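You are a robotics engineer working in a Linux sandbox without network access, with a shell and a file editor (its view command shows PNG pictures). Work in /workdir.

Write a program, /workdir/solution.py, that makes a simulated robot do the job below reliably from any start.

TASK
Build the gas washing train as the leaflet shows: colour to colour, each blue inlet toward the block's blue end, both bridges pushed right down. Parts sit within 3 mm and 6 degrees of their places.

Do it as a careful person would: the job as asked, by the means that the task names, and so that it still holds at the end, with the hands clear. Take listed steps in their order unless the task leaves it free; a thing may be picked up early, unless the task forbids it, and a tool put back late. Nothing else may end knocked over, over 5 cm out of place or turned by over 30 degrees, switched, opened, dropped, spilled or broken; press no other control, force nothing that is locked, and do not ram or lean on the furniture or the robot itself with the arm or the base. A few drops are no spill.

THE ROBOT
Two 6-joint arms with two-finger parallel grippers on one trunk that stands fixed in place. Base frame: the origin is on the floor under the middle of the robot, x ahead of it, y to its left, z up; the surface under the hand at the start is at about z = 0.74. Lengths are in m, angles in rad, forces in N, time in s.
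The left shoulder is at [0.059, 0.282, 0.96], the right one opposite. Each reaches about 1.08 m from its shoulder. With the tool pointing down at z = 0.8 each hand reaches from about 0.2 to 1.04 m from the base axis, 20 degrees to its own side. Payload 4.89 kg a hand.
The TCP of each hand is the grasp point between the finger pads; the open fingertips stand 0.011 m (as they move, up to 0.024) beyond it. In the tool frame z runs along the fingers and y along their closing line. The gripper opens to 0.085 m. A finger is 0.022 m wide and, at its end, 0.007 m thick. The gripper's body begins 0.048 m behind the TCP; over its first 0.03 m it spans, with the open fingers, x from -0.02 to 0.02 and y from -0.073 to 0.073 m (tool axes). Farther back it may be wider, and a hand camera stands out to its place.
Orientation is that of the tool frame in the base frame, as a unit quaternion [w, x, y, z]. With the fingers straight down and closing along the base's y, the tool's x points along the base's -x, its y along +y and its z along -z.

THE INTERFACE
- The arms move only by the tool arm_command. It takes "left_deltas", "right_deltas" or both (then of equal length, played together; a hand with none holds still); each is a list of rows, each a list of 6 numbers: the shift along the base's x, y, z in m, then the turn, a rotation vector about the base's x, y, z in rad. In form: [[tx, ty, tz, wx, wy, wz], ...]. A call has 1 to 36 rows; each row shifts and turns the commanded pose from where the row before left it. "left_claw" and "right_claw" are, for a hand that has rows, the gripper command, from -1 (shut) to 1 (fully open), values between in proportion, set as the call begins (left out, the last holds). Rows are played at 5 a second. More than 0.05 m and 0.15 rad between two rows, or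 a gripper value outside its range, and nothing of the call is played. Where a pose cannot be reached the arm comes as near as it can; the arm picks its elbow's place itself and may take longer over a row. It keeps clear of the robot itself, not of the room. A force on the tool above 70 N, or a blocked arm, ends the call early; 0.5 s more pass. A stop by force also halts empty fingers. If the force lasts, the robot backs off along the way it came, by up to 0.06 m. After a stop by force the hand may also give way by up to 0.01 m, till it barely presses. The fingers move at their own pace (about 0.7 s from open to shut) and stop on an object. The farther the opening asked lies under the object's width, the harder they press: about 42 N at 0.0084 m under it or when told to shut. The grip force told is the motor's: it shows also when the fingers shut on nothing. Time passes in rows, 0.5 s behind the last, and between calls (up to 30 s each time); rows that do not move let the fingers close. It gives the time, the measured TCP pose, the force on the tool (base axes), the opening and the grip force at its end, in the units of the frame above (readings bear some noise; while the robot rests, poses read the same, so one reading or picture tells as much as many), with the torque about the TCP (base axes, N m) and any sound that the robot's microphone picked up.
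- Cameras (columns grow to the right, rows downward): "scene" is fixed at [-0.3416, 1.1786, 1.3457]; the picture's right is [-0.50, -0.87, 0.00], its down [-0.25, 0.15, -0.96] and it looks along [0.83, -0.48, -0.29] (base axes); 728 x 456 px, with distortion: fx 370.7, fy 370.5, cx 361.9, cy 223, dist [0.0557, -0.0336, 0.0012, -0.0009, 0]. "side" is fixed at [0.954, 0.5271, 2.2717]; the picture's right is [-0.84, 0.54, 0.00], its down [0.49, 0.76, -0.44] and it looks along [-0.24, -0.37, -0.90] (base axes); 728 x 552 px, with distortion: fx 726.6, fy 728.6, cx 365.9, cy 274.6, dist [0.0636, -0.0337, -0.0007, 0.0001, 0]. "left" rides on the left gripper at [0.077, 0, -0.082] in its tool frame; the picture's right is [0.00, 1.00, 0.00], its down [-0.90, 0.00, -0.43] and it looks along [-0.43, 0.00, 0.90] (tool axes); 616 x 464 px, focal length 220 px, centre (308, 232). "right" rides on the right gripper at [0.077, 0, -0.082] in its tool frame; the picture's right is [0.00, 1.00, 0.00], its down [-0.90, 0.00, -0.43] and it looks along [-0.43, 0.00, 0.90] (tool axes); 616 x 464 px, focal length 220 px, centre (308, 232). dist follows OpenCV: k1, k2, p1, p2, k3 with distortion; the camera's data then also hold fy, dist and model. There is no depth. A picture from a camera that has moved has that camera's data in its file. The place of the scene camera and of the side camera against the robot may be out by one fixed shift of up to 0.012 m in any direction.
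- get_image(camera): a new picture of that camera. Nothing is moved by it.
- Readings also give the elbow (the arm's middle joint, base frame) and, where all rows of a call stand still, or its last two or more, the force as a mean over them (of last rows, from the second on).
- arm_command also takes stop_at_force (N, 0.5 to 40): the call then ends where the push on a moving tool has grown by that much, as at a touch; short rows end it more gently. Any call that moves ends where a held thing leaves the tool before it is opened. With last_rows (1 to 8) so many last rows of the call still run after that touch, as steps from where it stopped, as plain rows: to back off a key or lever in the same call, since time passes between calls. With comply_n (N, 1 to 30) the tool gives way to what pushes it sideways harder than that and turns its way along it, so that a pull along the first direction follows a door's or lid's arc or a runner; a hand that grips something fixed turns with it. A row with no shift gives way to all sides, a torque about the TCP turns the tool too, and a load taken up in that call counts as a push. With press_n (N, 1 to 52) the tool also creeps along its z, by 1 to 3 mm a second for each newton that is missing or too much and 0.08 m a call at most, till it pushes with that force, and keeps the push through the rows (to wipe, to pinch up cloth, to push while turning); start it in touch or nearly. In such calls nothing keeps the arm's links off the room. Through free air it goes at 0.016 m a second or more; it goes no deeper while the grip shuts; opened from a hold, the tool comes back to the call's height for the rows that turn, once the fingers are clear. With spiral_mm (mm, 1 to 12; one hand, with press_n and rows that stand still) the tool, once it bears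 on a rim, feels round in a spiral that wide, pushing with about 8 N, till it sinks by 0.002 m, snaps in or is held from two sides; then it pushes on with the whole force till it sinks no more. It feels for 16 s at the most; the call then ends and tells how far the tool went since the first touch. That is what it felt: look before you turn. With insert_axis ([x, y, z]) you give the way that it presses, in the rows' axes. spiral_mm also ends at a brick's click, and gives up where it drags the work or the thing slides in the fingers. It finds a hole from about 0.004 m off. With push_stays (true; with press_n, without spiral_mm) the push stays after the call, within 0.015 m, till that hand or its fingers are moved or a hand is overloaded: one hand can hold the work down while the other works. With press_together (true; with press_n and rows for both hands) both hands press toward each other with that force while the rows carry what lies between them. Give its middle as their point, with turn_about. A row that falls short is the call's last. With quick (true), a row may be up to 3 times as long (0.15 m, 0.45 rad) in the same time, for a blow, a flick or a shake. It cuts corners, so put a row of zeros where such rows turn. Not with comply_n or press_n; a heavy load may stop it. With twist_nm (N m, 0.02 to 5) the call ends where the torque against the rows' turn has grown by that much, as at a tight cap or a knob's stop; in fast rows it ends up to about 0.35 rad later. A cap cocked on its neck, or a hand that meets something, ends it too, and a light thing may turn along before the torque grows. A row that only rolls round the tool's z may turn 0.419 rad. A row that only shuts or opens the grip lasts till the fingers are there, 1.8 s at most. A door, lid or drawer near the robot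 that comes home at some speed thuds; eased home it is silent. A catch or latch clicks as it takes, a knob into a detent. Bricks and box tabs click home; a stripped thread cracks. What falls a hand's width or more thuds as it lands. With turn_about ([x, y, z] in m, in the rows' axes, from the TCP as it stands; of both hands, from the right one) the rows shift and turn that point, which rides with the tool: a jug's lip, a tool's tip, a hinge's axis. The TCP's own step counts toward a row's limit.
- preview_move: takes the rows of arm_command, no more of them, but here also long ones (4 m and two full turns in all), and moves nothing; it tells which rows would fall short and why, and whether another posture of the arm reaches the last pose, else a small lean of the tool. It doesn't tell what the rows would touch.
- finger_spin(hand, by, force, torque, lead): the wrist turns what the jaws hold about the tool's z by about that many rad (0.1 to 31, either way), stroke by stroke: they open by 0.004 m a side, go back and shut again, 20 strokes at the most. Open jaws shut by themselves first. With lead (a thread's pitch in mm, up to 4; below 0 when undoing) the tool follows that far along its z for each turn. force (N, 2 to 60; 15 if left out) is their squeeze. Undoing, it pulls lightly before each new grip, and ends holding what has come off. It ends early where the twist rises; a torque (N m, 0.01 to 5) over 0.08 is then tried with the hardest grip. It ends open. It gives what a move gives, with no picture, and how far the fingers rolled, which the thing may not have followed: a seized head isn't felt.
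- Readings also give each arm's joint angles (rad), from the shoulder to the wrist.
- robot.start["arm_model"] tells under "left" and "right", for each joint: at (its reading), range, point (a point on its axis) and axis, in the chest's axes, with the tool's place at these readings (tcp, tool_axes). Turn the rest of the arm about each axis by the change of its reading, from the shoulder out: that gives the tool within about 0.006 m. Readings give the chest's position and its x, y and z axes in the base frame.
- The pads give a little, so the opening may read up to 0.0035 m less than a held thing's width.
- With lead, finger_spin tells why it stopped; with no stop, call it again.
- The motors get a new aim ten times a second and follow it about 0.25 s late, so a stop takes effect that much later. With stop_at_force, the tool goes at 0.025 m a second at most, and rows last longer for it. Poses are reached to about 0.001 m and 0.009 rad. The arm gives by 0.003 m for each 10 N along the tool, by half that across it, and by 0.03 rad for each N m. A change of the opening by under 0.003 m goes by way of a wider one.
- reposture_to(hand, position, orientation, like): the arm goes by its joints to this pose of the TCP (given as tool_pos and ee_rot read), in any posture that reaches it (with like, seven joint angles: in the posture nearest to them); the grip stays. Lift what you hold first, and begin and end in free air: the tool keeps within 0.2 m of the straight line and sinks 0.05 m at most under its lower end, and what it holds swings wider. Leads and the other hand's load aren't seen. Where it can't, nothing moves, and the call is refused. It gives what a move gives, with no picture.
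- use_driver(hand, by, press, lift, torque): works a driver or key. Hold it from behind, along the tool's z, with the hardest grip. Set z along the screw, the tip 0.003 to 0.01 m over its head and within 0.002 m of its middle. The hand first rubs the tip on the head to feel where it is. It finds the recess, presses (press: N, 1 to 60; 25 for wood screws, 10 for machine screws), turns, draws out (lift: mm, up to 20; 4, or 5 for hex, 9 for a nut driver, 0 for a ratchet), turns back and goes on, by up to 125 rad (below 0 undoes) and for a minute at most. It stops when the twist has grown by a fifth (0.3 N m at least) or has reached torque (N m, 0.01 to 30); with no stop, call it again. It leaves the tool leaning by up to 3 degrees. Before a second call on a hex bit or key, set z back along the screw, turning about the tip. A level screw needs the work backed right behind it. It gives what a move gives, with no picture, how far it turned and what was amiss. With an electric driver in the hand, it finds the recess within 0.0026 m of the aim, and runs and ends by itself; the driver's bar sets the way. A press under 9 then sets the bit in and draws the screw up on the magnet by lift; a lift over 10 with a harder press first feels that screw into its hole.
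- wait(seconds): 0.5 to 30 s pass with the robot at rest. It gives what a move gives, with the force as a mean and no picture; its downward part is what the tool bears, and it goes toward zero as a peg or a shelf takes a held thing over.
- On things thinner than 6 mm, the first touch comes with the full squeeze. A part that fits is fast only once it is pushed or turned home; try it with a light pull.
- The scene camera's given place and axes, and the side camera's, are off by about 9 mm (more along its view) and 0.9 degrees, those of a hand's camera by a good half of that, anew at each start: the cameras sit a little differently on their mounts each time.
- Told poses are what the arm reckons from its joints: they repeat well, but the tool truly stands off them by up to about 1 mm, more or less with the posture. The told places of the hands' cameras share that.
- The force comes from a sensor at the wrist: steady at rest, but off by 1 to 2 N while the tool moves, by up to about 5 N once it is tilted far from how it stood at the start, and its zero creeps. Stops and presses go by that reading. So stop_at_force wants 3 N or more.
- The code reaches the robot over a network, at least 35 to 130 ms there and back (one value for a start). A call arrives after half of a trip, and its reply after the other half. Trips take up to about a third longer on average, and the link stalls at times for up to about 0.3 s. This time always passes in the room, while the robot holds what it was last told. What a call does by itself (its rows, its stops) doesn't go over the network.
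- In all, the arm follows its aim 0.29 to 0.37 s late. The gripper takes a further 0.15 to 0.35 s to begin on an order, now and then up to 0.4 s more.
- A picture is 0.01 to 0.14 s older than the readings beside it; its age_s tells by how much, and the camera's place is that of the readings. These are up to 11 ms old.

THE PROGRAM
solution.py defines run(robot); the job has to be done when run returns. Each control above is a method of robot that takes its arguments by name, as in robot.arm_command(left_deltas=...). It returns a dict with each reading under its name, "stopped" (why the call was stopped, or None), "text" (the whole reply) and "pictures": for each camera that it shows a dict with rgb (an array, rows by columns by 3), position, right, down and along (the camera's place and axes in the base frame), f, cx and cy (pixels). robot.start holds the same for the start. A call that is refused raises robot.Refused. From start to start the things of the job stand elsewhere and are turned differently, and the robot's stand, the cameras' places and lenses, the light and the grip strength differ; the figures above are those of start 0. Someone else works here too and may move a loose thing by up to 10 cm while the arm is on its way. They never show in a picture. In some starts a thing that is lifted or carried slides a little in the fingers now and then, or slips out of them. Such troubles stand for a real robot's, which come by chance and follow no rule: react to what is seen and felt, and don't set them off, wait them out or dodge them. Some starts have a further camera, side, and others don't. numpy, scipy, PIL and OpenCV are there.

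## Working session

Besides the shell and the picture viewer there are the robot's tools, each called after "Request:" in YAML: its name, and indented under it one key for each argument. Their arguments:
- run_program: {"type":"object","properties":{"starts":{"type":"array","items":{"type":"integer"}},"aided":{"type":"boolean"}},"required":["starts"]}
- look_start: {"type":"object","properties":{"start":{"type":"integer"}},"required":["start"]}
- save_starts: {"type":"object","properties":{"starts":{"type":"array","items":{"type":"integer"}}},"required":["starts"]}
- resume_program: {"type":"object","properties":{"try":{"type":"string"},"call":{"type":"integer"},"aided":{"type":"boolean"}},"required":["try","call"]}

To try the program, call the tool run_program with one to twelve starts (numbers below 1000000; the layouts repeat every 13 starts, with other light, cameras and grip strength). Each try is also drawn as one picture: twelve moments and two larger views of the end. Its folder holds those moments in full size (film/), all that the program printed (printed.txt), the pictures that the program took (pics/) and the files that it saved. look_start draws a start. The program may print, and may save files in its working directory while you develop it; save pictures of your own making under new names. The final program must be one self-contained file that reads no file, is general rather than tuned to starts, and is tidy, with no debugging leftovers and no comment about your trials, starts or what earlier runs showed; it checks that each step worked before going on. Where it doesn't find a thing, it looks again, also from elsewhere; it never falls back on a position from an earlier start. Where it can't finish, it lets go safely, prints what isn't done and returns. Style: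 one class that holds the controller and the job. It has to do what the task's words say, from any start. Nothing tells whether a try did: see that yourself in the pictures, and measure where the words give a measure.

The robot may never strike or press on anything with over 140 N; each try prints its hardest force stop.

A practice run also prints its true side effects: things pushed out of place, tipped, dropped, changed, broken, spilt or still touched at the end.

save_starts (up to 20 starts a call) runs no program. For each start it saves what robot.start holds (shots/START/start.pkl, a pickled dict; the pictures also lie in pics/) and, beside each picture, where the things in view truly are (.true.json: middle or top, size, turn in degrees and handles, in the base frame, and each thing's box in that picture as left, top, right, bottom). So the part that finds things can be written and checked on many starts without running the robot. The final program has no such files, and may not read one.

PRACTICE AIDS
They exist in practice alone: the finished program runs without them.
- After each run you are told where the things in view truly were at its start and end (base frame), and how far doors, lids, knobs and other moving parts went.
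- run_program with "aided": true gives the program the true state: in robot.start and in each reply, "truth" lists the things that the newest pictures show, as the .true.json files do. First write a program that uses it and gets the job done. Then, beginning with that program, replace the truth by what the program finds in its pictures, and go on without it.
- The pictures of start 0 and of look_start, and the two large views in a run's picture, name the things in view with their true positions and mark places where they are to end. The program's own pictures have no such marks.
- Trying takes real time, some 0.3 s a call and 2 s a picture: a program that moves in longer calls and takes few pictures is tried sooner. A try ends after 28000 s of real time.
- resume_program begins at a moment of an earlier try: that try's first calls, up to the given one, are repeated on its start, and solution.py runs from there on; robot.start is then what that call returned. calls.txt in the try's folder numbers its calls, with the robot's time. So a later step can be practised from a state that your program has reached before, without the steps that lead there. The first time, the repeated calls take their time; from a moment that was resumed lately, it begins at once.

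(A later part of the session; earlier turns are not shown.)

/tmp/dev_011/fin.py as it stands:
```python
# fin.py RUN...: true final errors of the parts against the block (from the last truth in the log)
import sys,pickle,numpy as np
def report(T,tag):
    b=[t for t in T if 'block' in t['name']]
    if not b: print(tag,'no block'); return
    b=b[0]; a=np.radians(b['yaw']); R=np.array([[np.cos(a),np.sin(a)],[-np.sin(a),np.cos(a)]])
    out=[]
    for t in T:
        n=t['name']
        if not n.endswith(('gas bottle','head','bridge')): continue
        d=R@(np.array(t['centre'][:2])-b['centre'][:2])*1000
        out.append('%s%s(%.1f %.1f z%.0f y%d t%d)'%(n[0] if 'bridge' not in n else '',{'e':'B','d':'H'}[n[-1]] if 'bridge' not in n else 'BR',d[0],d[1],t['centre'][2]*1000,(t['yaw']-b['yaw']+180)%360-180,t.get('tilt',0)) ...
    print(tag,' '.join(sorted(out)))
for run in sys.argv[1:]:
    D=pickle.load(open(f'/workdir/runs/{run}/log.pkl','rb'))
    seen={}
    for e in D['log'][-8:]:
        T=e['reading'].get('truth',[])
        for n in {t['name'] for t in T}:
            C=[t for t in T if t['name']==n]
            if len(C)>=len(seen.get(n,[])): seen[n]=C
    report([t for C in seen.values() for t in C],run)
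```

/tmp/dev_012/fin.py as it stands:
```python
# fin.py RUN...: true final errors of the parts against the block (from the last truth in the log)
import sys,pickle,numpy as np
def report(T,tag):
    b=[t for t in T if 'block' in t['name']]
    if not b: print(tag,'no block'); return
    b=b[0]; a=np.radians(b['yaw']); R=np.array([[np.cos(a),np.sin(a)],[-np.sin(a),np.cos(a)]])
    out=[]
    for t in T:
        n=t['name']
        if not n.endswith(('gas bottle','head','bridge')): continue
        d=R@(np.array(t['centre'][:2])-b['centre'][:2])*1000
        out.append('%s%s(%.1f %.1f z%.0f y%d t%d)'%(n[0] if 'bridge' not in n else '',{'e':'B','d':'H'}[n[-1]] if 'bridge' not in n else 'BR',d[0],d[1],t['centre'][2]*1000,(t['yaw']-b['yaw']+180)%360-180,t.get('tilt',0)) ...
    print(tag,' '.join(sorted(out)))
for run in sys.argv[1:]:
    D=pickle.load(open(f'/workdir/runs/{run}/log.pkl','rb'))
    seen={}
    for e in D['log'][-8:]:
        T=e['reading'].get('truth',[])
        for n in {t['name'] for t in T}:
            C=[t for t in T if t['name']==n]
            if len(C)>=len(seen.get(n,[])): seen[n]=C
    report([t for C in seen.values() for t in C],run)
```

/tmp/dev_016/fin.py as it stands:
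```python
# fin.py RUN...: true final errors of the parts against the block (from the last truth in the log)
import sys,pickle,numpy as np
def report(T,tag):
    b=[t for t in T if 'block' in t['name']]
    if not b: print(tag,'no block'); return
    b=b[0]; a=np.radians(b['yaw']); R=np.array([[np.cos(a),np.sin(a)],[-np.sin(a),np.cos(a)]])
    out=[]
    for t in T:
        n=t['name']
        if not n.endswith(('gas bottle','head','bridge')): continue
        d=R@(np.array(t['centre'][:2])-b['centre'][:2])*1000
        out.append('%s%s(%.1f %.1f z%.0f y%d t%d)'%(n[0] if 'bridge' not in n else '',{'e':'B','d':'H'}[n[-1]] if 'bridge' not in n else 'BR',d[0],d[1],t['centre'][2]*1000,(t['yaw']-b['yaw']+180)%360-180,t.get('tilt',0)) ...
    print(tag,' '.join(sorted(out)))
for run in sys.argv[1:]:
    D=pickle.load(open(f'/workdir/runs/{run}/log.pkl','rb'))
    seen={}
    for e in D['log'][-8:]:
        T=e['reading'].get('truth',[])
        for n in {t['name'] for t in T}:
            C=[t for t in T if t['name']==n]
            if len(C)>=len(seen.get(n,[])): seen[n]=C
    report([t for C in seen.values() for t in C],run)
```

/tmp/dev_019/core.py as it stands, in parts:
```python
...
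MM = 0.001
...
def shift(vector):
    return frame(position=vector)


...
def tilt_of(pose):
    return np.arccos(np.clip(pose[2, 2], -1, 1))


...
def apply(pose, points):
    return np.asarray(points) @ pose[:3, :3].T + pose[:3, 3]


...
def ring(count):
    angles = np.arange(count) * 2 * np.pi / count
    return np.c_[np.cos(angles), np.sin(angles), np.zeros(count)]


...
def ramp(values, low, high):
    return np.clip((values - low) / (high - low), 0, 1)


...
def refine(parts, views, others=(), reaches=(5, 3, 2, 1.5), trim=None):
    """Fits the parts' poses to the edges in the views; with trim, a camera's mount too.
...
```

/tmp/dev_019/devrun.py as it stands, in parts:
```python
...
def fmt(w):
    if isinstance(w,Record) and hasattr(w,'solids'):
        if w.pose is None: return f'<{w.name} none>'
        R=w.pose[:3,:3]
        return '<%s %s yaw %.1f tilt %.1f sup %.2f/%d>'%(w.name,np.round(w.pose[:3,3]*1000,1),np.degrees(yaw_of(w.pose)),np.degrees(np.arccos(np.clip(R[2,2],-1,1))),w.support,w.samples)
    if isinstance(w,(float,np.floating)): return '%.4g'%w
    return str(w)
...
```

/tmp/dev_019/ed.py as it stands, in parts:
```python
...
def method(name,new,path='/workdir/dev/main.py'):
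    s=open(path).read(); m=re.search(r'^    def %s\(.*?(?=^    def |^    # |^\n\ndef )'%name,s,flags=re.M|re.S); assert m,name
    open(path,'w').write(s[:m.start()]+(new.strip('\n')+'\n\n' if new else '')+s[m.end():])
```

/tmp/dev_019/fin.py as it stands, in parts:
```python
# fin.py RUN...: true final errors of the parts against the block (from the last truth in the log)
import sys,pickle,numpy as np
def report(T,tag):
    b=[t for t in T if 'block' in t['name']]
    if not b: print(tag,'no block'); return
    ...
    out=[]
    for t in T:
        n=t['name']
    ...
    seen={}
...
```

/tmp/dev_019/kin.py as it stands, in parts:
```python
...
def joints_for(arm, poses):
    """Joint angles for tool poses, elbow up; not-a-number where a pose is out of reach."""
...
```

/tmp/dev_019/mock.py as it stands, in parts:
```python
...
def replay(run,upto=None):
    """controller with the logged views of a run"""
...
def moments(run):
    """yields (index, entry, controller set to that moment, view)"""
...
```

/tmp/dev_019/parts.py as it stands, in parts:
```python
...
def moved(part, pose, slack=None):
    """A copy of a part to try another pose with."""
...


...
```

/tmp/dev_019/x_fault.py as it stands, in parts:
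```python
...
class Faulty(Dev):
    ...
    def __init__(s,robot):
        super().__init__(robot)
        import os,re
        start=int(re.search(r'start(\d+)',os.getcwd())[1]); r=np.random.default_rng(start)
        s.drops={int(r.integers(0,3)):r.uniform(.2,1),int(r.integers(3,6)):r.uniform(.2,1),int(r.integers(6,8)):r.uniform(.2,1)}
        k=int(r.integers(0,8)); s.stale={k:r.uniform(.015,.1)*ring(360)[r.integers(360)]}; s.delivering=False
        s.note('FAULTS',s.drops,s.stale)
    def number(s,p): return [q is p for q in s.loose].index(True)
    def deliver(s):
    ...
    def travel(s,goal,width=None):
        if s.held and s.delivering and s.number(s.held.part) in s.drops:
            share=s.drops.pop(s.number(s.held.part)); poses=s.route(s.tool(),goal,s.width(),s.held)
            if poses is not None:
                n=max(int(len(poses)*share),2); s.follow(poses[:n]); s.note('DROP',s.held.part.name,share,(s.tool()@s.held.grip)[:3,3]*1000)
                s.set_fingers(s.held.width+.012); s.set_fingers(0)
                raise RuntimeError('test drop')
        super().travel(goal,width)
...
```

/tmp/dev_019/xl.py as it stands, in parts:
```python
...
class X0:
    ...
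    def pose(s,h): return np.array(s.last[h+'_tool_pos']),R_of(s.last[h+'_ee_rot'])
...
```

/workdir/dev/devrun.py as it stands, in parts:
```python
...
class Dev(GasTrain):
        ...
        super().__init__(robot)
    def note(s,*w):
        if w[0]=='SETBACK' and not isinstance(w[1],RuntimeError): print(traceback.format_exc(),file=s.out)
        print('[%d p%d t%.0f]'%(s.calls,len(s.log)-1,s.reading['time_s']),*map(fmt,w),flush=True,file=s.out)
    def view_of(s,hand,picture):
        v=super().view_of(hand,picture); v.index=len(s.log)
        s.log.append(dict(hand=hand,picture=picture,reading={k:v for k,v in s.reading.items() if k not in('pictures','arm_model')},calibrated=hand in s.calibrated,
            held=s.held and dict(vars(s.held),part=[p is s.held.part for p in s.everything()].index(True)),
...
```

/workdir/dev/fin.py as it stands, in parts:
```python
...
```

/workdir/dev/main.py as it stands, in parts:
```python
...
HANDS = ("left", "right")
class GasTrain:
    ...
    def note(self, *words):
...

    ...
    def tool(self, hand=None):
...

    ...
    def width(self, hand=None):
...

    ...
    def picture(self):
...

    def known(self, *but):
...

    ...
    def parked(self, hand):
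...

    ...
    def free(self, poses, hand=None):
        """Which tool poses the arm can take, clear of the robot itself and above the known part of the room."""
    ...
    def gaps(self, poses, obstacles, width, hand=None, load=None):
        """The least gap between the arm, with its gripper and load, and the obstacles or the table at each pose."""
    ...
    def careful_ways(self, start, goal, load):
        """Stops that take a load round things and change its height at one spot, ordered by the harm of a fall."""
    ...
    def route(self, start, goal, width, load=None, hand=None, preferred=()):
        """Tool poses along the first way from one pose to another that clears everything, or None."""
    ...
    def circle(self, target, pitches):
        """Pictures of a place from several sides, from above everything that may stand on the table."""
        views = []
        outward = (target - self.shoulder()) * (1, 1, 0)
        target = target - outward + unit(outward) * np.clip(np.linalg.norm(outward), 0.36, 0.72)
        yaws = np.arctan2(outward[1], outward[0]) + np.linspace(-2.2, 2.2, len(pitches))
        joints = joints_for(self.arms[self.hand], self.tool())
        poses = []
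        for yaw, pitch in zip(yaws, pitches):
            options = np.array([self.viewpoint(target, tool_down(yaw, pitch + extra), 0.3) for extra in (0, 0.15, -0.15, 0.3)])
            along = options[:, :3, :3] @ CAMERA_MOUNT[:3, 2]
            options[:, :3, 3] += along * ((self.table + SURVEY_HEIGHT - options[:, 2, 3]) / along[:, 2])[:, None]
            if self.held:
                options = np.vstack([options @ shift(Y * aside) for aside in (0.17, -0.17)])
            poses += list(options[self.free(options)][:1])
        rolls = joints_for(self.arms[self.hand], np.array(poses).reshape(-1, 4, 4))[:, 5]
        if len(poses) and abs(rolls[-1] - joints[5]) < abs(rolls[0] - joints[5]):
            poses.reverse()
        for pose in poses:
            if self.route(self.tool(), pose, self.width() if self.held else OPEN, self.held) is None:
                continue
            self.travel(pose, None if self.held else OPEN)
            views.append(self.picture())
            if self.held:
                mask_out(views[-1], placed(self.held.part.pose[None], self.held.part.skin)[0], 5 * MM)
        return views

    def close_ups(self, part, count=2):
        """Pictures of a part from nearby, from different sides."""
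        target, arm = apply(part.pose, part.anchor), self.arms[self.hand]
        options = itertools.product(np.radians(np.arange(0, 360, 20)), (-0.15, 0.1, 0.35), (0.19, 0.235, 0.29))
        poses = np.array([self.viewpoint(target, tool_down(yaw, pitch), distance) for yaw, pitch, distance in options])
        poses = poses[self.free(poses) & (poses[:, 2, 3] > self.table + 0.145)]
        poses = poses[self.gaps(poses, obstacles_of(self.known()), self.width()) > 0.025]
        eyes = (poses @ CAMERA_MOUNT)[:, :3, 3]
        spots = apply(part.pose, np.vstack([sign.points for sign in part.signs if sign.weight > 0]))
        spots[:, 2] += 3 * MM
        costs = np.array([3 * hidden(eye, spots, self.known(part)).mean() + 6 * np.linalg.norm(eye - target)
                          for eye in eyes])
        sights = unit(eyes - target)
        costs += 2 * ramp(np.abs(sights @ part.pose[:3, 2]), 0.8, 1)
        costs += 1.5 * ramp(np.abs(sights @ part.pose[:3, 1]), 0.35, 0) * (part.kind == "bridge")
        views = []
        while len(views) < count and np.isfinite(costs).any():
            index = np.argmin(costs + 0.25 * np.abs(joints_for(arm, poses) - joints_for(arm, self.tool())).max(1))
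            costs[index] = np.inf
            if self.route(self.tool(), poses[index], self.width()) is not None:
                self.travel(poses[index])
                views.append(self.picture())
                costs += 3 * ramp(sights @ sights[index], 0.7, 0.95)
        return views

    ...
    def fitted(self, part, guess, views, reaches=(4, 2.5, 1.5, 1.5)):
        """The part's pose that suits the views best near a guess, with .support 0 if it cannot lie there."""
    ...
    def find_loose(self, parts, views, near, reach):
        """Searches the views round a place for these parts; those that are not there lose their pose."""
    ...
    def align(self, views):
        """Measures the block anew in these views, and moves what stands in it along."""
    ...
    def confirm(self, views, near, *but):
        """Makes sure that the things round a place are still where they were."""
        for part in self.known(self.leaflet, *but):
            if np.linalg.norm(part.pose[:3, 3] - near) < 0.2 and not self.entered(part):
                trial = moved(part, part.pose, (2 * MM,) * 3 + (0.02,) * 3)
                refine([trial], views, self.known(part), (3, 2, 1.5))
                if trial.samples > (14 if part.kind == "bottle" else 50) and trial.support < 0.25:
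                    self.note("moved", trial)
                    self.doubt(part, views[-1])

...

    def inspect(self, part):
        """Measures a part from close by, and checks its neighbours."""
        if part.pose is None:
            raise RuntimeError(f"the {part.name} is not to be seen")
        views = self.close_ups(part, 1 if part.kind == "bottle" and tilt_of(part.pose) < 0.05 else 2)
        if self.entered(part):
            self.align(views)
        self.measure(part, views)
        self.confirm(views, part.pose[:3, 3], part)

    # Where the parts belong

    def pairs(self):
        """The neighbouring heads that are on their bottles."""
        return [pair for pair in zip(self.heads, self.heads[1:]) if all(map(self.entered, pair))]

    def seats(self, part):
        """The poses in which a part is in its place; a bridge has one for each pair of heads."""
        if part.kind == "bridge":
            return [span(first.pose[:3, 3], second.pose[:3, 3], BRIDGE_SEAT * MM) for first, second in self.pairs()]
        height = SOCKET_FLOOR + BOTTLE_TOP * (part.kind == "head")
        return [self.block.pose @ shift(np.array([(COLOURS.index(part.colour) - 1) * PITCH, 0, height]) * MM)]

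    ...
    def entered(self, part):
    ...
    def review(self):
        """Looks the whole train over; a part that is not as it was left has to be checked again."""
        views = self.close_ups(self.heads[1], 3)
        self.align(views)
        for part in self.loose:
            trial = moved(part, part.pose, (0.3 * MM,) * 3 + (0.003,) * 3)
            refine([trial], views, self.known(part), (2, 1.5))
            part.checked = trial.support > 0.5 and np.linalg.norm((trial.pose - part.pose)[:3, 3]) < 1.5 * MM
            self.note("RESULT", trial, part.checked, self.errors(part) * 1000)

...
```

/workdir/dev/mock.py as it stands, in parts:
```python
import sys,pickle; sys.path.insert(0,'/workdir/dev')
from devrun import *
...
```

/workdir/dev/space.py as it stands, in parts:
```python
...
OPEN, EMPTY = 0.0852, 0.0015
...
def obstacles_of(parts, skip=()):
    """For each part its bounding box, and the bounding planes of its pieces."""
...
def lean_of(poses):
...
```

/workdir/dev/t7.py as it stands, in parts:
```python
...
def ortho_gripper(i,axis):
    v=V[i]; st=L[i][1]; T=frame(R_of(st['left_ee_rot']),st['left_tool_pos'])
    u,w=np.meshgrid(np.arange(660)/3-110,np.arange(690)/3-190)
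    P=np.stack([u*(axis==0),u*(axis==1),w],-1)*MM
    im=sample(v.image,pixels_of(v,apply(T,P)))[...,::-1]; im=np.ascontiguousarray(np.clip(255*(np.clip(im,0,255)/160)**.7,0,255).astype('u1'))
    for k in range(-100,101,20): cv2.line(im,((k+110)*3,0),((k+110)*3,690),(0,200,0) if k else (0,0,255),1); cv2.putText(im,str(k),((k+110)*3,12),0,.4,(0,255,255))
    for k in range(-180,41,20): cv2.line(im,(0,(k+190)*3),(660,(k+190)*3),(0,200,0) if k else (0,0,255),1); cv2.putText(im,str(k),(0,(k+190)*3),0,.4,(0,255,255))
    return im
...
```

```bash
cd /workdir && cat > /tmp/e4.py <<'EOF'
import sys; sys.path.insert(0,'/workdir/dev'); from ed import *
sub('main','''    def close_ups(self, part, count=2):
        """Pictures of a part from nearby, from different sides."""
''','''    def close_ups(self, part):
        """Yields pictures of a part from nearby, each from another side."""
''')
sub('main','''        views = []
        while len(views) < count and np.isfinite(costs).any():
''','''        while np.isfinite(costs).any():
''')
sub('main','''                views.append(self.picture())
                costs += 3 * ramp(sights @ sights[index], 0.7, 0.95)
        return views
''','''                yield self.picture()
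                costs += 3 * ramp(sights @ sights[index], 0.7, 0.95)
''')
method('measure','')
method('inspect','''    def inspect(self, part):
        """Measures a part from close by, with more pictures and a search if it is not plain to see; checks its neighbours."""
        if part.pose is None:
            raise RuntimeError(f"the {part.name} is not to be seen")
        looks, views, before = self.close_ups(part), [], part.pose
        for count in (1 if part.kind == "bottle" and tilt_of(part.pose) < 0.05 else 2, 2):
            views += itertools.islice(looks, count)
            if self.entered(part):
                self.align(views)
            best = self.fitted(part, part.pose, views, (7, 4, 2.5, 1.5, 1.5))
            self.note("measure", best)
            if best.support > part.needs + 0.1:
                part.pose = best.pose
                break
        else:
            self.find_loose([part], views, apply(before, part.anchor), 0.14)
        if part.pose is None:
            part.pose, part.lost = before, True
            raise RuntimeError(f"the {part.name} is not where it was")
        part.checked = True
        self.confirm(views, part.pose[:3, 3], part)
''')
sub('main','''        views = self.close_ups(self.heads[1], 3)
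''','''        views = list(itertools.islice(self.close_ups(self.heads[1]), 3))
''')
EOF
python3 /tmp/e4.py; grep -n "measure(" dev/main.py; (python3 dev/t4.py 0 1 2 3 4 5 > /tmp/a.txt 2>&1 &  python3 dev/t4.py 6 7 8 9 10 11 12 > /tmp/b.txt 2>&1; wait); cat /tmp/a.txt /tmp/b.txt | sed -E 's/\| [ryg]bo r c0\.[0-9] l0\/0 w42\+16 //g' | cut -c1-420
```

```text
L 0 rbo r c0.5 l0/0 w42+16 | rhe~ r c6.1 l2/2 w8+16 24s | rhe r c3.5 l15/75 w34+16 turn 5s | yhe r c2.7 l14/65 w34+16 turn 5s | ghe~ r c5.0 l9/9 w8+16 22s | ghe r c2.4 l37/45 w34+16 turn | bbr r c2.6 l33/30 w9+16 | bbr r c4.9 l3/75 w15+16 14s
L 1 rbo r c0.6 l0/0 w42+16 | rhe~ r c4.6 l4/4 w24+16 13s | rhe r c2.5 l15/75 w34+16 | yhe r c1.3 l0/0 w34+16 | ghe~ r c7.8 l8/17 w6+16 15s | ghe r c2.6 l58/24 w34+16 | bbr r c0.5 l10/10 w9+16 | bbr r c0.5 l10/10 w9+16
L 2 rbo r c0.5 l0/0 w42+16 5s | rhe r c2.5 l6/75 w34+16 3s | yhe r c1.3 l0/0 w34+16 | ghe r c3.2 l12/75 w34+16 turn 3s | bbr r c0.5 l10/10 w9+16 | bbr r c1.2 l21/20 w9+16
L 3 rbo r c0.5 l0/0 w42+16 3s | rhe r c1.1 l1/0 w34+16 | yhe r c2.5 l27/55 w34+16 turn | ghe~ r c4.2 l8/9 w34+16 23s | ghe r c2.6 l17/65 w34+16 | bbr r c0.9 l19/20 w9+16 | bbr r c0.5 l1/0 w9+16
L 4 rbo r c0.5 l0/0 w42+16 | rhe r c4.6 l23/75 w34+8 12s | yhe r c1.5 l12/12 w34+16 | ghe r c1.2 l0/0 w34+16 | bbr r c0.5 l9/10 w9+16 | bbr r c2.6 l14/15 w15+16
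L 5 rbo r c0.5 l0/0 w42+16 | gbo r c0.6 l12/12 w42+16 | rhe r c3.0 l16/75 w34+16 | yhe r c3.2 l10/75 w34+16 turn | ghe~ r c5.4 l17/17 w8+16 4s | ghe r c2.6 l27/55 w34+16 turn | bbr r c0.5 l1/0 w9+16 | bbr r c1.3 l32/30 w9+16
L 6 rbo r c0.5 l0/0 w42+16 | rhe r c4.4 l15/75 w34+16 turn 3s | yhe r c3.5 l67/25 w8+16 10s | ghe r c3.4 l8/75 w34+16 turn 3s | bbr r c0.6 l2/0 w9+16 | bbr r c1.5 l31/30 w9+16 4s
L 7 rbo r c0.5 l0/0 w42+16 | rhe r c1.7 l12/12 w34+16 | yhe r c2.9 l22/65 w34+16 5s | ghe r c1.4 l0/0 w34+16 | bbr r c0.7 l10/10 w9+16 | bbr r c1.2 l19/20 w9+16 4s
L 8 rbo r c0.6 l0/0 w42+16 | rhe r c1.5 l33/45 w34+16 | yhe r c1.7 l37/45 w34+16 | ghe~ r c6.1 l38/40 w8+16 10s | ghe r c2.2 l47/35 w34+16 | bbr r c0.5 l9/10 w9+16 | bbr r c2.6 l23/23 w9+16
L 9 rbo r c0.6 l12/12 w42+16 | rhe~ l c6.6 l3/2 w6+16 25s | rhe r c3.4 l15/75 w34+16 turn 4s | yhe r c1.5 l12/12 w34+16 | ghe r c1.3 l0/0 w34+16 | bbr r c0.5 l10/10 w9+16 | bbr r c3.0 l29/46 w9+16
L 10 rbo r c0.6 l12/12 w42+16 3s | rhe r c4.7 l15/90 w34+16 turn 13s | yhe r c3.6 l15/75 w34+16 turn 10s | ghe r c1.3 l0/0 w34+16 | bbr r c0.5 l1/0 w9+16 | bbr r c0.5 l10/10 w9+16
L 11 rbo r c0.5 l0/0 w42+16 | gbo r c0.6 l12/12 w42+16 | rhe r c3.6 l15/75 w34+16 | yhe r c4.5 l55/25 w8+16 4s | ghe r c4.1 l62/25 w8+16 10s | bbr r c0.5 l10/10 w9+16 | bbr r c2.1 l30/30 w9+16
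Traceback (most recent call last):
  File "/workdir/dev/t4.py", line 6, in <module>
    j=replay(f'007_start{s}'); T=truth(s); V=j.all[2:]; j.note=lambda *a:None
  File "/workdir/dev/mock.py", line 20, in replay
    D=pickle.load(open(f'/workdir/runs/{run}/log.pkl','rb'))
                  ~~~~^^^^^^^^^^^^^^^^^^^^^^^^^^^^^^^^^^^^^
FileNotFoundError: [Errno 2] No such file or directory: '/workdir/runs/007_start12/log.pkl'
```

```bash
cd /workdir && cat > dev/t38.py <<'EOF'
# false alarms of confirm by distance, on hover pictures and close-ups
import sys; sys.path.insert(0,'dev')
from mock import *
import re,collections
N=collections.Counter(); bad=[]
for run in sys.argv[1:]:
    t=open(f'runs/{run}/notes.txt').read()
    at={int(m) for m in re.findall(r' p(\d+) t\d+\] (?:hover|measure)',t)}
    for i,e,j in moments(run):
        if i not in at: continue
        j.note=lambda *a:None; v=j.picture(); near=j.tool()[:3,3]
        for p in j.known(j.leaflet):
            if j.entered(p): continue
            d=np.linalg.norm((p.pose[:3,3]-near)[:2])
            tr=moved(p,p.pose,(2*MM,)*3+(.02,)*3); refine([tr],[v],j.known(p),(3,2,1.5))
            ok=tr.samples>(14 if p.kind=='bottle' else 50); N[p.kind,int(d*10),ok]+=1
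            if ok and tr.support<.35: bad.append('%s:%d %s d%.2f s%.2f/%d'%(run[9:],i,p.name,d,tr.support,tr.samples))
for k in('block','rack','bottle','head','bridge'): print(k,[(N[k,d,True],N[k,d,False]) for d in range(6)])
print(bad)
EOF
(python3 dev/t38.py 018_start35 018_start28 018_start29 018_start33 017_start26 017_start27 > /tmp/a.txt 2>&1 &  python3 dev/t38.py 018_start38 018_start47 018_start50 018_start44 017_start30 017_start31 > /tmp/b.txt 2>&1; wait); cat /tmp/a.txt /tmp/b.txt
```

```text
block [(60, 0), (37, 6), (38, 11), (11, 11), (0, 1), (0, 0)]
rack [(34, 0), (57, 3), (36, 15), (16, 8), (1, 5), (0, 0)]
bottle [(38, 2), (14, 2), (9, 5), (1, 4), (4, 7), (2, 2)]
head [(68, 4), (35, 14), (25, 38), (13, 48), (3, 31), (2, 5)]
bridge [(44, 22), (38, 52), (26, 61), (8, 41), (1, 16), (0, 2)]
[]
block [(52, 0), (54, 1), (36, 9), (1, 9), (0, 6), (0, 0)]
rack [(27, 0), (40, 4), (55, 23), (6, 6), (1, 5), (0, 1)]
bottle [(41, 4), (10, 5), (4, 5), (1, 10), (4, 6), (0, 0)]
head [(66, 3), (42, 12), (24, 33), (3, 39), (7, 39), (0, 4)]
bridge [(32, 12), (35, 57), (28, 83), (3, 37), (0, 11), (0, 0)]
['50:16 yellow bottle d0.49 s0.00/21']
```

```bash
cd /workdir && python3 - <<'EOF'
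import sys; sys.path.insert(0,'/workdir/dev'); from ed import *
sub('main','''np.linalg.norm(part.pose[:3, 3] - near) < 0.2 and''','''np.linalg.norm(part.pose[:3, 3] - near) < 0.35 and''')
sub('x_fault','''poses=s.route(s.tool(),goal,s.width(),s.held)''','''poses=s.route(s.tool(),goal,s.width(),s.held,preferred=s.careful_ways(s.tool(),goal,s.held))''')
sub('x_fault','''s.stale={k:r.uniform(.015,.1)*ring(360)[r.integers(360)]};''','''s.stale={}; s.seen=[];''')
sub('x_fault','''    def number(''','''    def note(s,*w):
        super().note(*w)
        if w[0]=='SETBACK':
            s.seen.append(str(w[1]))
            if s.seen[-1]!='test drop' and s.seen[-2:]==s.seen[-1:]*2 and ('seen' in s.seen[-1] or 'cannot' in s.seen[-1]): raise KeyError('test ends')
    def number(''')
EOF
python3 dev/build.py dev dev/x_fault.py
```

```text
2004 lines; longest 290
```

Request:
run_program:
  starts: [0,2,4,5,6,7,9,11]
  aided: true

```text
start 0: the program ran to its end; ended at 722 s after 291 calls; force stops 0; side effects: train head yellow broken; picture: runs/021_start0/film.png
truly, at the start (base frame, m): bottle block middle [0.598, -0.12, 0.757], turned -46.0 degrees; red banded gas bottle middle [0.841, -0.289, 0.792], turned -5.0 degrees; red bottle head middle [0.666, 0.128, 0.769], turned 60.0 degrees; yellow banded gas bottle middle [0.452, -0.092, 0.792], turned -15.0 degrees; yellow bottle head middle [0.426, -0.04, 0.753], turned 71.0 degrees; green banded gas bottle middle [0.571, -0.224, 0.792], turned -12.0 degrees; green bottle head middle [0.608, 0.206, 0.754], turned -7.0 degrees; glass bridge middle [0.604, 0.088, 0.775], turned -139.0 degrees; glass bridge middle [0.659, 0.261, 0.747], turned -34.0 degrees; head rack middle [0.597, 0.09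, 0.79], turned -42.0 degrees; right hotplate plug middle [0.628, 0.529, 0.786], turned -45.0 degrees
truly, at the end (base frame, m): bottle block middle [0.598, -0.12, 0.757], turned -46.0 degrees; red banded gas bottle middle [0.547, -0.067, 0.801], turned 41.0 degrees; red bottle head middle [0.547, -0.067, 0.857], turned -46.0 degrees; yellow banded gas bottle middle [0.6, -0.12, 0.801], turned -36.0 degrees; yellow bottle head middle [10.914, -0.672, -59.988], turned 141.0 degrees; green banded gas bottle middle [0.653, -0.175, 0.801], turned -56.0 degrees; green bottle head middle [0.608, 0.206, 0.754], turned -7.0 degrees; glass bridge middle [0.604, 0.087, 0.775], turned -139.0 degrees; glass bridge middle [0.659, 0.261, 0.747], turned -34.0 degrees; gas train leaflet middle [0.921, -0.012, 0.873], turned -78.0 degrees
Looking again: test drop.
Looking again: test drop.
Looking again: the yellow head is not to be seen.
Looking again: the yellow head is not to be seen.
EXC KeyError('test ends')
real time 1117 s, cpu 161 s

start 2: the program ran to its end; ended at 913 s after 342 calls; force stops 0; side effects: none; picture: runs/021_start2/film.png
truly, at the start (base frame, m): bottle block middle [0.651, -0.186, 0.757], turned -39.0 degrees; red banded gas bottle middle [0.627, -0.306, 0.792], turned 87.0 degrees; red bottle head middle [0.782, 0.149, 0.757], turned -131.0 degrees; yellow banded gas bottle middle [0.492, -0.027, 0.792], turned 62.0 degrees; yellow bottle head middle [0.557, 0.059, 0.823], turned -49.0 degrees; green banded gas bottle middle [0.462, -0.151, 0.792], turned -165.0 degrees; green bottle head middle [0.475, -0.103, 0.754], turned 96.0 degrees; glass bridge middle [0.621, 0.011, 0.781], turned 41.0 degrees; glass bridge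 middle [0.685, 0.09, 0.775], turned -154.0 degrees; head rack middle [0.622, 0.07, 0.79], turned -49.0 degrees; right hotplate plug middle [0.663, 0.494, 0.786], turned -45.0 degrees
truly, at the end (base frame, m): bottle block middle [0.651, -0.186, 0.757], turned -39.0 degrees; red banded gas bottle middle [0.593, -0.14, 0.801], turned 99.0 degrees; red bottle head middle [0.592, -0.139, 0.857], turned -39.0 degrees; yellow banded gas bottle middle [0.653, -0.187, 0.801], turned 56.0 degrees; yellow bottle head middle [0.652, -0.186, 0.837], turned -39.0 degrees; green banded gas bottle middle [0.713, -0.234, 0.801], turned 174.0 degrees; green bottle head middle [0.712, -0.234, 0.837], turned -39.0 degrees; glass bridge middle [0.623, -0.163, 0.915], turned 143.0 degrees; glass bridge middle [0.683, -0.21, 0.915], turned 141.0 degrees
Looking again: test drop.
Looking again: test drop.
Looking again: test drop.
The gas washing train is built.
real time 1237 s, cpu 154 s

start 4: the program ran to its end; ended at 451 s after 180 calls; force stops 0; side effects: train bottle green broken; picture: runs/021_start4/film.png
truly, at the start (base frame, m): bottle block middle [0.641, -0.14, 0.757], turned -46.0 degrees; red banded gas bottle middle [0.622, -0.315, 0.792], turned -5.0 degrees; red bottle head middle [0.672, 0.216, 0.756], turned 18.0 degrees; yellow banded gas bottle middle [0.471, -0.129, 0.792], turned -36.0 degrees; yellow bottle head middle [0.574, 0.047, 0.823], turned -45.0 degrees; green banded gas bottle middle [0.483, 0.039, 0.792], turned -43.0 degrees; green bottle head middle [0.613, 0.087, 0.823], turned -45.0 degrees; glass bridge middle [0.641, 0.003, 0.781], turned 45.0 degrees; glass bridge middle [0.66, 0.177, 0.763], turned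 -45.0 degrees; right hotplate plug middle [0.663, 0.494, 0.786], turned -45.0 degrees; head rack middle [0.638, 0.062, 0.79], turned -45.0 degrees
truly, at the end (base frame, m): bottle block middle [0.641, -0.14, 0.757], turned -46.0 degrees; red banded gas bottle middle [0.59, -0.087, 0.801], turned 39.0 degrees; red bottle head middle [0.672, 0.216, 0.756], turned 18.0 degrees; yellow banded gas bottle middle [0.643, -0.141, 0.801], turned -66.0 degrees; yellow bottle head middle [0.574, 0.047, 0.823], turned -45.0 degrees; green banded gas bottle middle [11.652, -1.43, -60.047], turned -44.0 degrees; green bottle head middle [0.613, 0.087, 0.823], turned -45.0 degrees; glass bridge middle [0.641, 0.003, 0.781], turned 45.0 degrees; glass bridge middle [0.66, 0.177, 0.763], turned -45.0 degrees; head rack middle [0.638, 0.062, 0.79], turned -45.0 degrees; gas train leaflet middle [0.957, -0.076, 0.873], turned -82.0 degrees
Looking again: test drop.
Looking again: the green bottle is not to be seen.
Looking again: the green bottle is not to be seen.
EXC KeyError('test ends')
real time 702 s, cpu 121 s

start 5: the program ran to its end; ended at 960 s after 374 calls; force stops 0; side effects: none; picture: runs/021_start5/film.png
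truly, at the start (base frame, m): bottle block middle [0.338, -0.527, 0.757], turned 93.0 degrees; red banded gas bottle middle [0.27, -0.727, 0.792], turned 178.0 degrees; red bottle head middle [0.518, -0.596, 0.756], turned -120.0 degrees; yellow banded gas bottle middle [0.415, -0.316, 0.792], turned 170.0 degrees; yellow bottle head middle [0.72, -0.35, 0.754], turned -55.0 degrees; green banded gas bottle middle [0.31, -0.36, 0.792], turned -90.0 degrees; green bottle head middle [0.468, -0.329, 0.754], turned 128.0 degrees; glass bridge middle [0.505, -0.451, 0.781], turned 0.0 degrees; glass bridge middle [0.592, -0.424, 0.775], turned 14.0 degrees; gas train leaflet middle [0.675, -0.702, 0.873], turned -128.0 degrees; right hotplate plug middle [0.868, -0.12, 0.786], turned -90.0 degrees; head rack middle [0.545, -0.407, 0.79], turned -90.0 degrees
truly, at the end (base frame, m): bottle block middle [0.338, -0.527, 0.757], turned 93.0 degrees; red banded gas bottle middle [0.342, -0.6, 0.801], turned -180.0 degrees; red bottle head middle [0.343, -0.601, 0.857], turned 92.0 degrees; yellow banded gas bottle middle [0.339, -0.524, 0.801], turned 99.0 degrees; yellow bottle head middle [0.339, -0.524, 0.837], turned 93.0 degrees; green banded gas bottle middle [0.335, -0.448, 0.801], turned -155.0 degrees; green bottle head middle [0.335, -0.449, 0.837], turned 93.0 degrees; glass bridge middle [0.341, -0.562, 0.915], turned -87.0 degrees; glass bridge middle [0.337, -0.486, 0.915], turned 93.0 degrees; head rack middle [0.545, -0.408, 0.79], turned -90.0 degrees
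Looking again: test drop.
Looking again: test drop.
Looking again: test drop.
The gas washing train is built.
real time 1317 s, cpu 158 s

start 6: the program ran to its end; ended at 960 s after 367 calls; force stops 0; side effects: none; picture: runs/021_start6/film.png
truly, at the start (base frame, m): bottle block middle [0.39, -0.567, 0.757], turned -93.0 degrees; red banded gas bottle middle [0.358, -0.783, 0.792], turned -103.0 degrees; red bottle head middle [0.782, -0.428, 0.756], turned -102.0 degrees; yellow banded gas bottle middle [0.302, -0.584, 0.792], turned 160.0 degrees; yellow bottle head middle [0.332, -0.458, 0.754], turned 177.0 degrees; green banded gas bottle middle [0.337, -0.33, 0.792], turned -158.0 degrees; green bottle head middle [0.67, -0.312, 0.754], turned -80.0 degrees; glass bridge middle [0.505, -0.451, 0.781], turned 0.0 degrees; glass bridge middle [0.543, -0.42, 0.775], turned -175.0 degrees; head rack middle [0.545, -0.408, 0.79], turned -90.0 degrees; right hotplate plug middle [0.868, -0.12, 0.786], turned -90.0 degrees
truly, at the end (base frame, m): bottle block middle [0.39, -0.567, 0.757], turned -93.0 degrees; red banded gas bottle middle [0.395, -0.494, 0.801], turned -46.0 degrees; red bottle head middle [0.395, -0.493, 0.857], turned -93.0 degrees; yellow banded gas bottle middle [0.391, -0.57, 0.801], turned 158.0 degrees; yellow bottle head middle [0.391, -0.569, 0.837], turned -92.0 degrees; green banded gas bottle middle [0.387, -0.645, 0.801], turned -161.0 degrees; green bottle head middle [0.387, -0.644, 0.837], turned -92.0 degrees; glass bridge middle [0.393, -0.532, 0.915], turned 87.0 degrees; glass bridge middle [0.39, -0.607, 0.915], turned 87.0 degrees; head rack middle [0.545, -0.408, 0.79], turned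 -90.0 degrees
Looking again: test drop.
Looking again: test drop.
Looking again: test drop.
The gas washing train is built.
real time 1285 s, cpu 148 s

start 7: the program ran to its end; ended at 823 s after 317 calls; force stops 0; side effects: none; picture: runs/021_start7/film.png
truly, at the start (base frame, m): bottle block middle [0.419, -0.572, 0.757], turned 85.0 degrees; red banded gas bottle middle [0.475, -0.766, 0.792], turned 55.0 degrees; red bottle head middle [0.651, -0.422, 0.843], turned -90.0 degrees; yellow banded gas bottle middle [0.418, -0.395, 0.792], turned 84.0 degrees; yellow bottle head middle [0.758, -0.503, 0.755], turned -167.0 degrees; green banded gas bottle middle [0.328, -0.39, 0.792], turned 101.0 degrees; green bottle head middle [0.595, -0.422, 0.823], turned -90.0 degrees; glass bridge middle [0.523, -0.481, 0.775], turned -29.0 degrees; glass bridge middle [0.66, -0.494, 0.775], turned 26.0 degrees; head rack middle [0.595, -0.457, 0.79], turned -90.0 degrees
truly, at the end (base frame, m): bottle block middle [0.419, -0.572, 0.757], turned 85.0 degrees; red banded gas bottle middle [0.412, -0.645, 0.801], turned 50.0 degrees; red bottle head middle [0.412, -0.646, 0.857], turned 85.0 degrees; yellow banded gas bottle middle [0.42, -0.57, 0.801], turned 74.0 degrees; yellow bottle head middle [0.421, -0.571, 0.837], turned 86.0 degrees; green banded gas bottle middle [0.427, -0.494, 0.801], turned 119.0 degrees; green bottle head middle [0.427, -0.495, 0.837], turned 86.0 degrees; glass bridge middle [0.424, -0.532, 0.915], turned -95.0 degrees; glass bridge middle [0.417, -0.608, 0.915], turned 81.0 degrees; head rack middle [0.595, -0.457, 0.79], turned -90.0 degrees
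Looking again: test drop.
Looking again: test drop.
Looking again: test drop.
The gas washing train is built.
real time 1146 s, cpu 138 s

start 9: the program ran to its end; ended at 591 s after 226 calls; force stops 0; side effects: none; picture: runs/021_start9/film.png
truly, at the start (base frame, m): bottle block middle [0.646, -0.121, 0.757], turned -90.0 degrees; red banded gas bottle middle [0.669, -0.422, 0.792], turned 145.0 degrees; red bottle head middle [0.87, 0.089, 0.757], turned 90.0 degrees; yellow banded gas bottle middle [0.555, 0.016, 0.792], turned -138.0 degrees; yellow bottle head middle [0.736, 0.04, 0.823], turned -88.0 degrees; green banded gas bottle middle [0.533, -0.22, 0.792], turned -177.0 degrees; green bottle head middle [0.792, 0.042, 0.823], turned -88.0 degrees; glass bridge middle [0.756, -0.038, 0.781], turned 2.0 degrees; glass bridge middle [0.889, -0.015, 0.77], turned -132.0 degrees; head rack middle [0.794, 0.007, 0.79], turned -88.0 degrees
truly, at the end (base frame, m): bottle block middle [0.646, -0.121, 0.757], turned -90.0 degrees; red banded gas bottle middle [0.648, -0.048, 0.801], turned -165.0 degrees; red bottle head middle [0.648, -0.047, 0.857], turned -90.0 degrees; yellow banded gas bottle middle [0.646, -0.123, 0.801], turned -112.0 degrees; yellow bottle head middle [0.646, -0.123, 0.837], turned -90.0 degrees; green banded gas bottle middle [0.645, -0.2, 0.801], turned -179.0 degrees; green bottle head middle [0.767, -0.156, 0.754], turned 170.0 degrees; glass bridge middle [0.756, -0.038, 0.781], turned 2.0 degrees; glass bridge middle [0.889, -0.015, 0.77], turned -132.0 degrees; head rack middle [0.794, 0.007, 0.79], turned -88.0 degrees; gas train leaflet middle [0.951, -0.315, 0.873], turned -121.0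 degrees
Looking again: test drop.
Looking again: test drop.
Looking again: no free way for the arm.
Looking again: no free way for the arm.
Looking again: no free way for the arm.
Looking again: no free way for the arm.
Looking again: no free way for the arm.
Looking again: no free way for the arm.
Looking again: no free way for the arm.
Looking again: no free way for the arm.
The arm stays where it is: no free way for the arm.
Not done: green head, bridge, bridge not in place.
real time 838 s, cpu 107 s

start 11: the program ran to its end; ended at 899 s after 345 calls; force stops 0; side effects: none; picture: runs/021_start11/film.png
truly, at the start (base frame, m): bottle block middle [0.377, -0.555, 0.757], turned -86.0 degrees; red banded gas bottle middle [0.296, -0.841, 0.792], turned -147.0 degrees; red bottle head middle [0.751, -0.327, 0.756], turned -71.0 degrees; yellow banded gas bottle middle [0.331, -0.358, 0.792], turned 153.0 degrees; yellow bottle head middle [0.291, -0.494, 0.753], turned 118.0 degrees; green banded gas bottle middle [0.28, -0.431, 0.792], turned -56.0 degrees; green bottle head middle [0.426, -0.44, 0.754], turned -142.0 degrees; glass bridge middle [0.509, -0.418, 0.775], turned -145.0 degrees; glass bridge middle [0.593, -0.441, 0.781], turned 4.0 degrees; head rack middle [0.55, -0.4, 0.79], turned -86.0 degrees
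truly, at the end (base frame, m): bottle block middle [0.377, -0.555, 0.757], turned -86.0 degrees; red banded gas bottle middle [0.372, -0.481, 0.801], turned -96.0 degrees; red bottle head middle [0.372, -0.481, 0.857], turned -85.0 degrees; yellow banded gas bottle middle [0.377, -0.557, 0.801], turned 129.0 degrees; yellow bottle head middle [0.377, -0.557, 0.837], turned -86.0 degrees; green banded gas bottle middle [0.383, -0.632, 0.801], turned -96.0 degrees; green bottle head middle [0.384, -0.632, 0.837], turned -84.0 degrees; glass bridge middle [0.38, -0.595, 0.915], turned 95.0 degrees; glass bridge middle [0.375, -0.52, 0.915], turned -85.0 degrees; head rack middle [0.55, -0.4, 0.79], turned -86.0 degrees
Looking again: test drop.
Looking again: test drop.
Looking again: test drop.
The gas washing train is built.
real time 1194 s, cpu 144 s
```

```bash
cd /workdir; grep -H -A1 "DROP" runs/021_*/notes.txt | grep -E "DROP|heard" | sed 's/runs\/021_//; s/\/notes.txt//' | cut -c1-130; echo; awk '/DROP green head|DROP yellow head|DROP red head/,0' runs/021_start9/notes.txt | cut -c1-175 | head -50; python3 dev/fin.py 021_start7 021_start2
```

```text
start0:[69 p29 t171] DROP green bottle 0.4158 [ 571.  -224.   788.6]
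start0:[182 p68 t462] DROP yellow head 0.2328 [459.  -22.8 920.5]
start0-[183 p68 t464]   move 1 None [0.474, -0.0162, 0.9397] F [1.6, 0.8, 0.2] w 0.0456  ['heard: thud']
start11:[35 p17 t110] DROP red bottle 0.5994 [ 495.2 -660.9  783. ]
start11:[137 p52 t379] DROP red head 0.6812 [ 803.3 -426.3  782. ]
start11:[291 p108 t759] DROP bridge 0.3183 [ 507.9 -480.7  851.3]
start11-[292 p108 t761]   move 1 None [0.512, -0.4837, 0.9078] F [0.6, 0.6, -0.1] w 0.0207  ['heard: thud']
start2:[70 p29 t188] DROP green bottle 0.4388 [ 561.2 -233.3  764.3]
start2:[126 p49 t344] DROP red head 0.8514 [ 609.3 -127.5  969.3]
start2-[127 p49 t345]   move 1 None [0.5952, -0.1316, 0.9869] F [0.4, -3.9, 1.8] w 0.0464  ['heard: thud, thud']
start2:[250 p95 t658] DROP bridge 0.6801 [ 732.3 -109.2  834.7]
start2-[251 p95 t659]   move 1 None [0.7304, -0.1114, 0.8928] F [0.5, -1.3, 0.1] w 0.0208  ['heard: thud']
start4:[71 p30 t186] DROP green bottle 0.6091 [ 533. -275.  859.]
start4-[72 p30 t188]   move 1 None [0.533, -0.2749, 0.9335] F [-0.4, -0.2, 0.8] w 0.0535  ['heard: crash, thud']
start5:[77 p33 t196] DROP green bottle 0.8464 [ 334.9 -449.9  791.7]
start5:[221 p84 t558] DROP green head 0.6123 [ 475.9 -518.   898.1]
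start5:[304 p114 t762] DROP bridge 0.2431 [ 598.3 -425.7  885.4]
start5-[305 p114 t763]   move 1 None [0.5997, -0.4339, 0.9404] F [-0.4, 1.7, 1.2] w 0.0209  ['heard: thud']
start6:[52 p23 t151] DROP yellow bottle 0.4746 [ 322.4 -583.   790.4]
start6:[188 p71 t494] DROP yellow head 0.4953 [ 298.4 -490.2  876.8]
start6:[316 p117 t835] DROP bridge 0.99 [ 389.  -606.1  922.7]
start7:[70 p29 t186] DROP green bottle 0.9178 [ 426.9 -494.9  791.6]
start7:[151 p58 t396] DROP yellow head 0.8205 [ 531.5 -710.4  963.4]
start7:[266 p99 t695] DROP bridge 0.4401 [ 554.6 -582.   811.4]
start9:[52 p23 t143] DROP yellow bottle 0.4295 [554.2 -74.3 763.6]
start9:[213 p83 t573] DROP green head 0.6825 [ 722.  -106.4  964.4]

[213 p83 t573] DROP green head 0.6825 [ 722.  -106.4  964.4]
[215 p83 t576]   move 1 None [0.7221, -0.1073, 0.9928] F [-0.2, 0.1, 0.1] w 0  
[215 p83 t576] SETBACK test drop
[216 p83 t577]   move 1 None [0.7221, -0.1073, 0.9928] F [-0.3, 0.1, 0.4] w 0  
[219 p84 t583] standing <block [ 647.  -123.8  741.9] yaw -90.3 tilt 0.2 sup 0.98/134>
[219 p84 t583] SETBACK no free way for the arm
[220 p85 t583] standing <block [ 647.  -123.8  741.9] yaw -90.3 tilt 0.2 sup 0.98/129>
[220 p85 t583] SETBACK no free way for the arm
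[221 p86 t583] standing <block [ 647.  -123.9  742. ] yaw -90.3 tilt 0.2 sup 0.98/129>
[221 p86 t583] SETBACK no free way for the arm
[222 p87 t583] standing <block [ 647.  -123.9  742. ] yaw -90.3 tilt 0.2 sup 0.98/129>
[222 p87 t583] SETBACK no free way for the arm
[223 p88 t583] standing <block [ 647.  -123.8  741.9] yaw -90.3 tilt 0.2 sup 0.98/129>
[223 p88 t583] SETBACK no free way for the arm
[224 p89 t583] standing <block [ 647.  -123.8  742. ] yaw -90.3 tilt 0.2 sup 0.98/129>
[224 p89 t583] SETBACK no free way for the arm
[225 p90 t583] standing <block [ 647.  -123.8  741.9] yaw -90.3 tilt 0.2 sup 0.98/129>
[225 p90 t583] SETBACK no free way for the arm
[226 p91 t583] standing <block [ 647.  -123.9  742.1] yaw -90.3 tilt 0.2 sup 0.98/134>
[226 p91 t583] SETBACK no free way for the arm
021_start7 BR(-36.0 -1.1 z915 y-4 t0) BR(40.3 -1.5 z915 y-180 t0) gB(78.4 -1.2 z801 y34 t0) gH(77.4 -1.3 z837 y1 t0) rB(-73.3 0.6 z801 y-35 t0) rH(-74.3 0.5 z857 y0 t0) yB(2.1 -0.8 z801 y-11 t0) yH(1.2 -1.9 z837 y1 t0)
021_start2 BR(-36.2 0.3 z915 y-178 t0) BR(40.0 1.5 z915 y-180 t0) gB(78.4 1.7 z801 y-147 t0) gH(77.6 1.1 z837 y0 t0) rB(-74.0 -0.8 z801 y138 t0) rH(-75.4 -0.6 z857 y0 t0) yB(2.2 0.5 z801 y95 t0) yH(0.8 0.6 z837 y0 t0)
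```

```bash
cd /workdir && cat > dev/t39.py <<'EOF'
import sys; sys.path.insert(0,'dev')
from mock import *
j=replay('021_start9'); j.note=lambda *a:None; j.table_points=[p.pose[:3,3] for p in j.known()]
print(j.hand, j.reading['right_joint angles'], j.reading['left_tool_pos'], j.reading['left_joint angles'])
for h in HANDS:
    j.hand=h; T=j.tool(); print(h,T[:3,3],'lean',np.degrees(lean_of(T)),joints_for(j.arms[h],T).round(2).tolist(),j.free(T[None]),j.gaps(T[None],obstacles_of(j.known()),OPEN)*1000, j.route(T,j.parked(h),OPEN) is not None)
for p in j.known(): print(fmt(p))
j.hand='right'; T=j.tool()
for p in j.known(): print(p.name, j.gaps(np.array([shift(Z*z)@T for z in (0,.02,.05,.1)]),obstacles_of([p]),OPEN)*1000)
EOF
python3 dev/t39.py; cat > dev/t40.py <<'EOF'
import sys,glob,subprocess,re,numpy as np
runs=[d.split('/')[-1] for d in sorted(glob.glob('/workdir/runs/01[6-9]*')+glob.glob('/workdir/runs/0[2-9]*')) if glob.glob(d+'/log.pkl') and 'is built' in open(d+'/printed.txt').read()]
out=subprocess.run(['python3','/workdir/dev/fin.py']+runs,capture_output=True,text=True).stdout
rows=re.findall(r'(BR|[ryg][BH])\((\S+) (\S+) z(\d+) y(\S+) t(\d+)\)',out)
for k,xs in(('B',(-74,2,78)),('H',(-74,2,78)),('BR',(-36,40))):
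    R=np.array([list(map(float,r[1:])) for r in rows if (r[0]=='BR' if k=='BR' else r[0][1]==k and r[0]!='BR')])
    dx=R[:,0]-np.array(xs)[np.argmin(abs(R[:,:1]-xs),1)]; d=np.hypot(dx,R[:,1]); yaw=abs((R[:,3]+90)%180-90)
    print(k,len(R),'offset',np.sort(d)[[len(d)//2,-5,-3,-2,-1]].round(1),'|y|',np.sort(abs(R[:,1]))[[len(d)//2,-5,-3,-2,-1]],'yaw',np.bincount(yaw.astype(int)) if k!='B' else '','tilt',np.bincount(R[:,4].astype(int)),'z',np.unique(R[:,2]))
EOF
python3 dev/t40.py
```

```text
right [-0.461, -0.534, 0.0, 1.909, 1.379, 1.571, -0.461] [0.7218, -0.1085, 1.067] [0.518, 1.119, 0.0, 0.019, 1.131, 1.583, 1.904]
left [ 0.7 -0.1  1.1] lean 0.8264485721918954 [0.52, nan, nan, nan, 1.58, 1.91] [False] [nan] False
right [ 0.4 -0.4  1.2] lean 0.25623396045215885 [-0.46, -0.53, 1.91, 1.38, 1.57, -0.46] [False] [30.] True
<block [ 647.  -123.9  740. ] yaw -90.3 tilt 0.0 sup 0.00/0>
<rack [795.    5.7 739.7] yaw -87.7 tilt 0.0 sup 0.00/0>
<leaflet [ 951.4 -315.7  740. ] yaw -120.9 tilt 0.0 sup 0.00/0>
<red bottle [648.5 -48.4 748.9] yaw 59.6 tilt 0.0 sup 0.00/0>
<yellow bottle [ 646.7 -124.2  748.9] yaw -0.5 tilt 0.0 sup 0.00/0>
<green bottle [ 646.5 -199.3  749. ] yaw -0.5 tilt 0.0 sup 0.00/0>
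<red head [648.5 -48.3 854.1] yaw -89.9 tilt 0.0 sup 0.00/0>
<yellow head [ 646.8 -124.1  854.5] yaw -90.2 tilt 0.0 sup 0.00/0>
<green head [792.   41.8 934.4] yaw -87.3 tilt 1.0 sup 0.00/0>
<bridge [756.5 -39.6 758.3] yaw 2.2 tilt 0.1 sup 0.00/0>
<bridge [886.  -22.3 748.6] yaw -131.8 tilt 16.8 sup 0.00/0>
block [30. 30. 30. 30.]
rack [30. 30. 30. 30.]
leaflet [30. 30. 30. 30.]
red bottle [30. 30. 30. 30.]
yellow bottle [30. 30. 30. 30.]
green bottle [30. 30. 30. 30.]
red head [30. 30. 30. 30.]
yellow head [30. 30. 30. 30.]
green head [30. 30. 30. 30.]
bridge [30. 30. 30. 30.]
bridge [30. 30. 30. 30.]
B 69 offset [0.9 1.6 1.7 1.7 1.8] |y| [0.6 1.3 1.4 1.6 1.7] yaw  tilt [69] z [801.]
H 69 offset [1.1 2.1 2.1 2.7 2.8] |y| [0.7 1.4 1.6 1.6 1.9] yaw [27 31 11] tilt [69] z [837. 857.]
BR 46 offset [1.1 1.6 2.1 2.2 2.4] |y| [0.6 1.5 1.5 1.7 2.1] yaw [15 17 12  1  1] tilt [46] z [915.]
```

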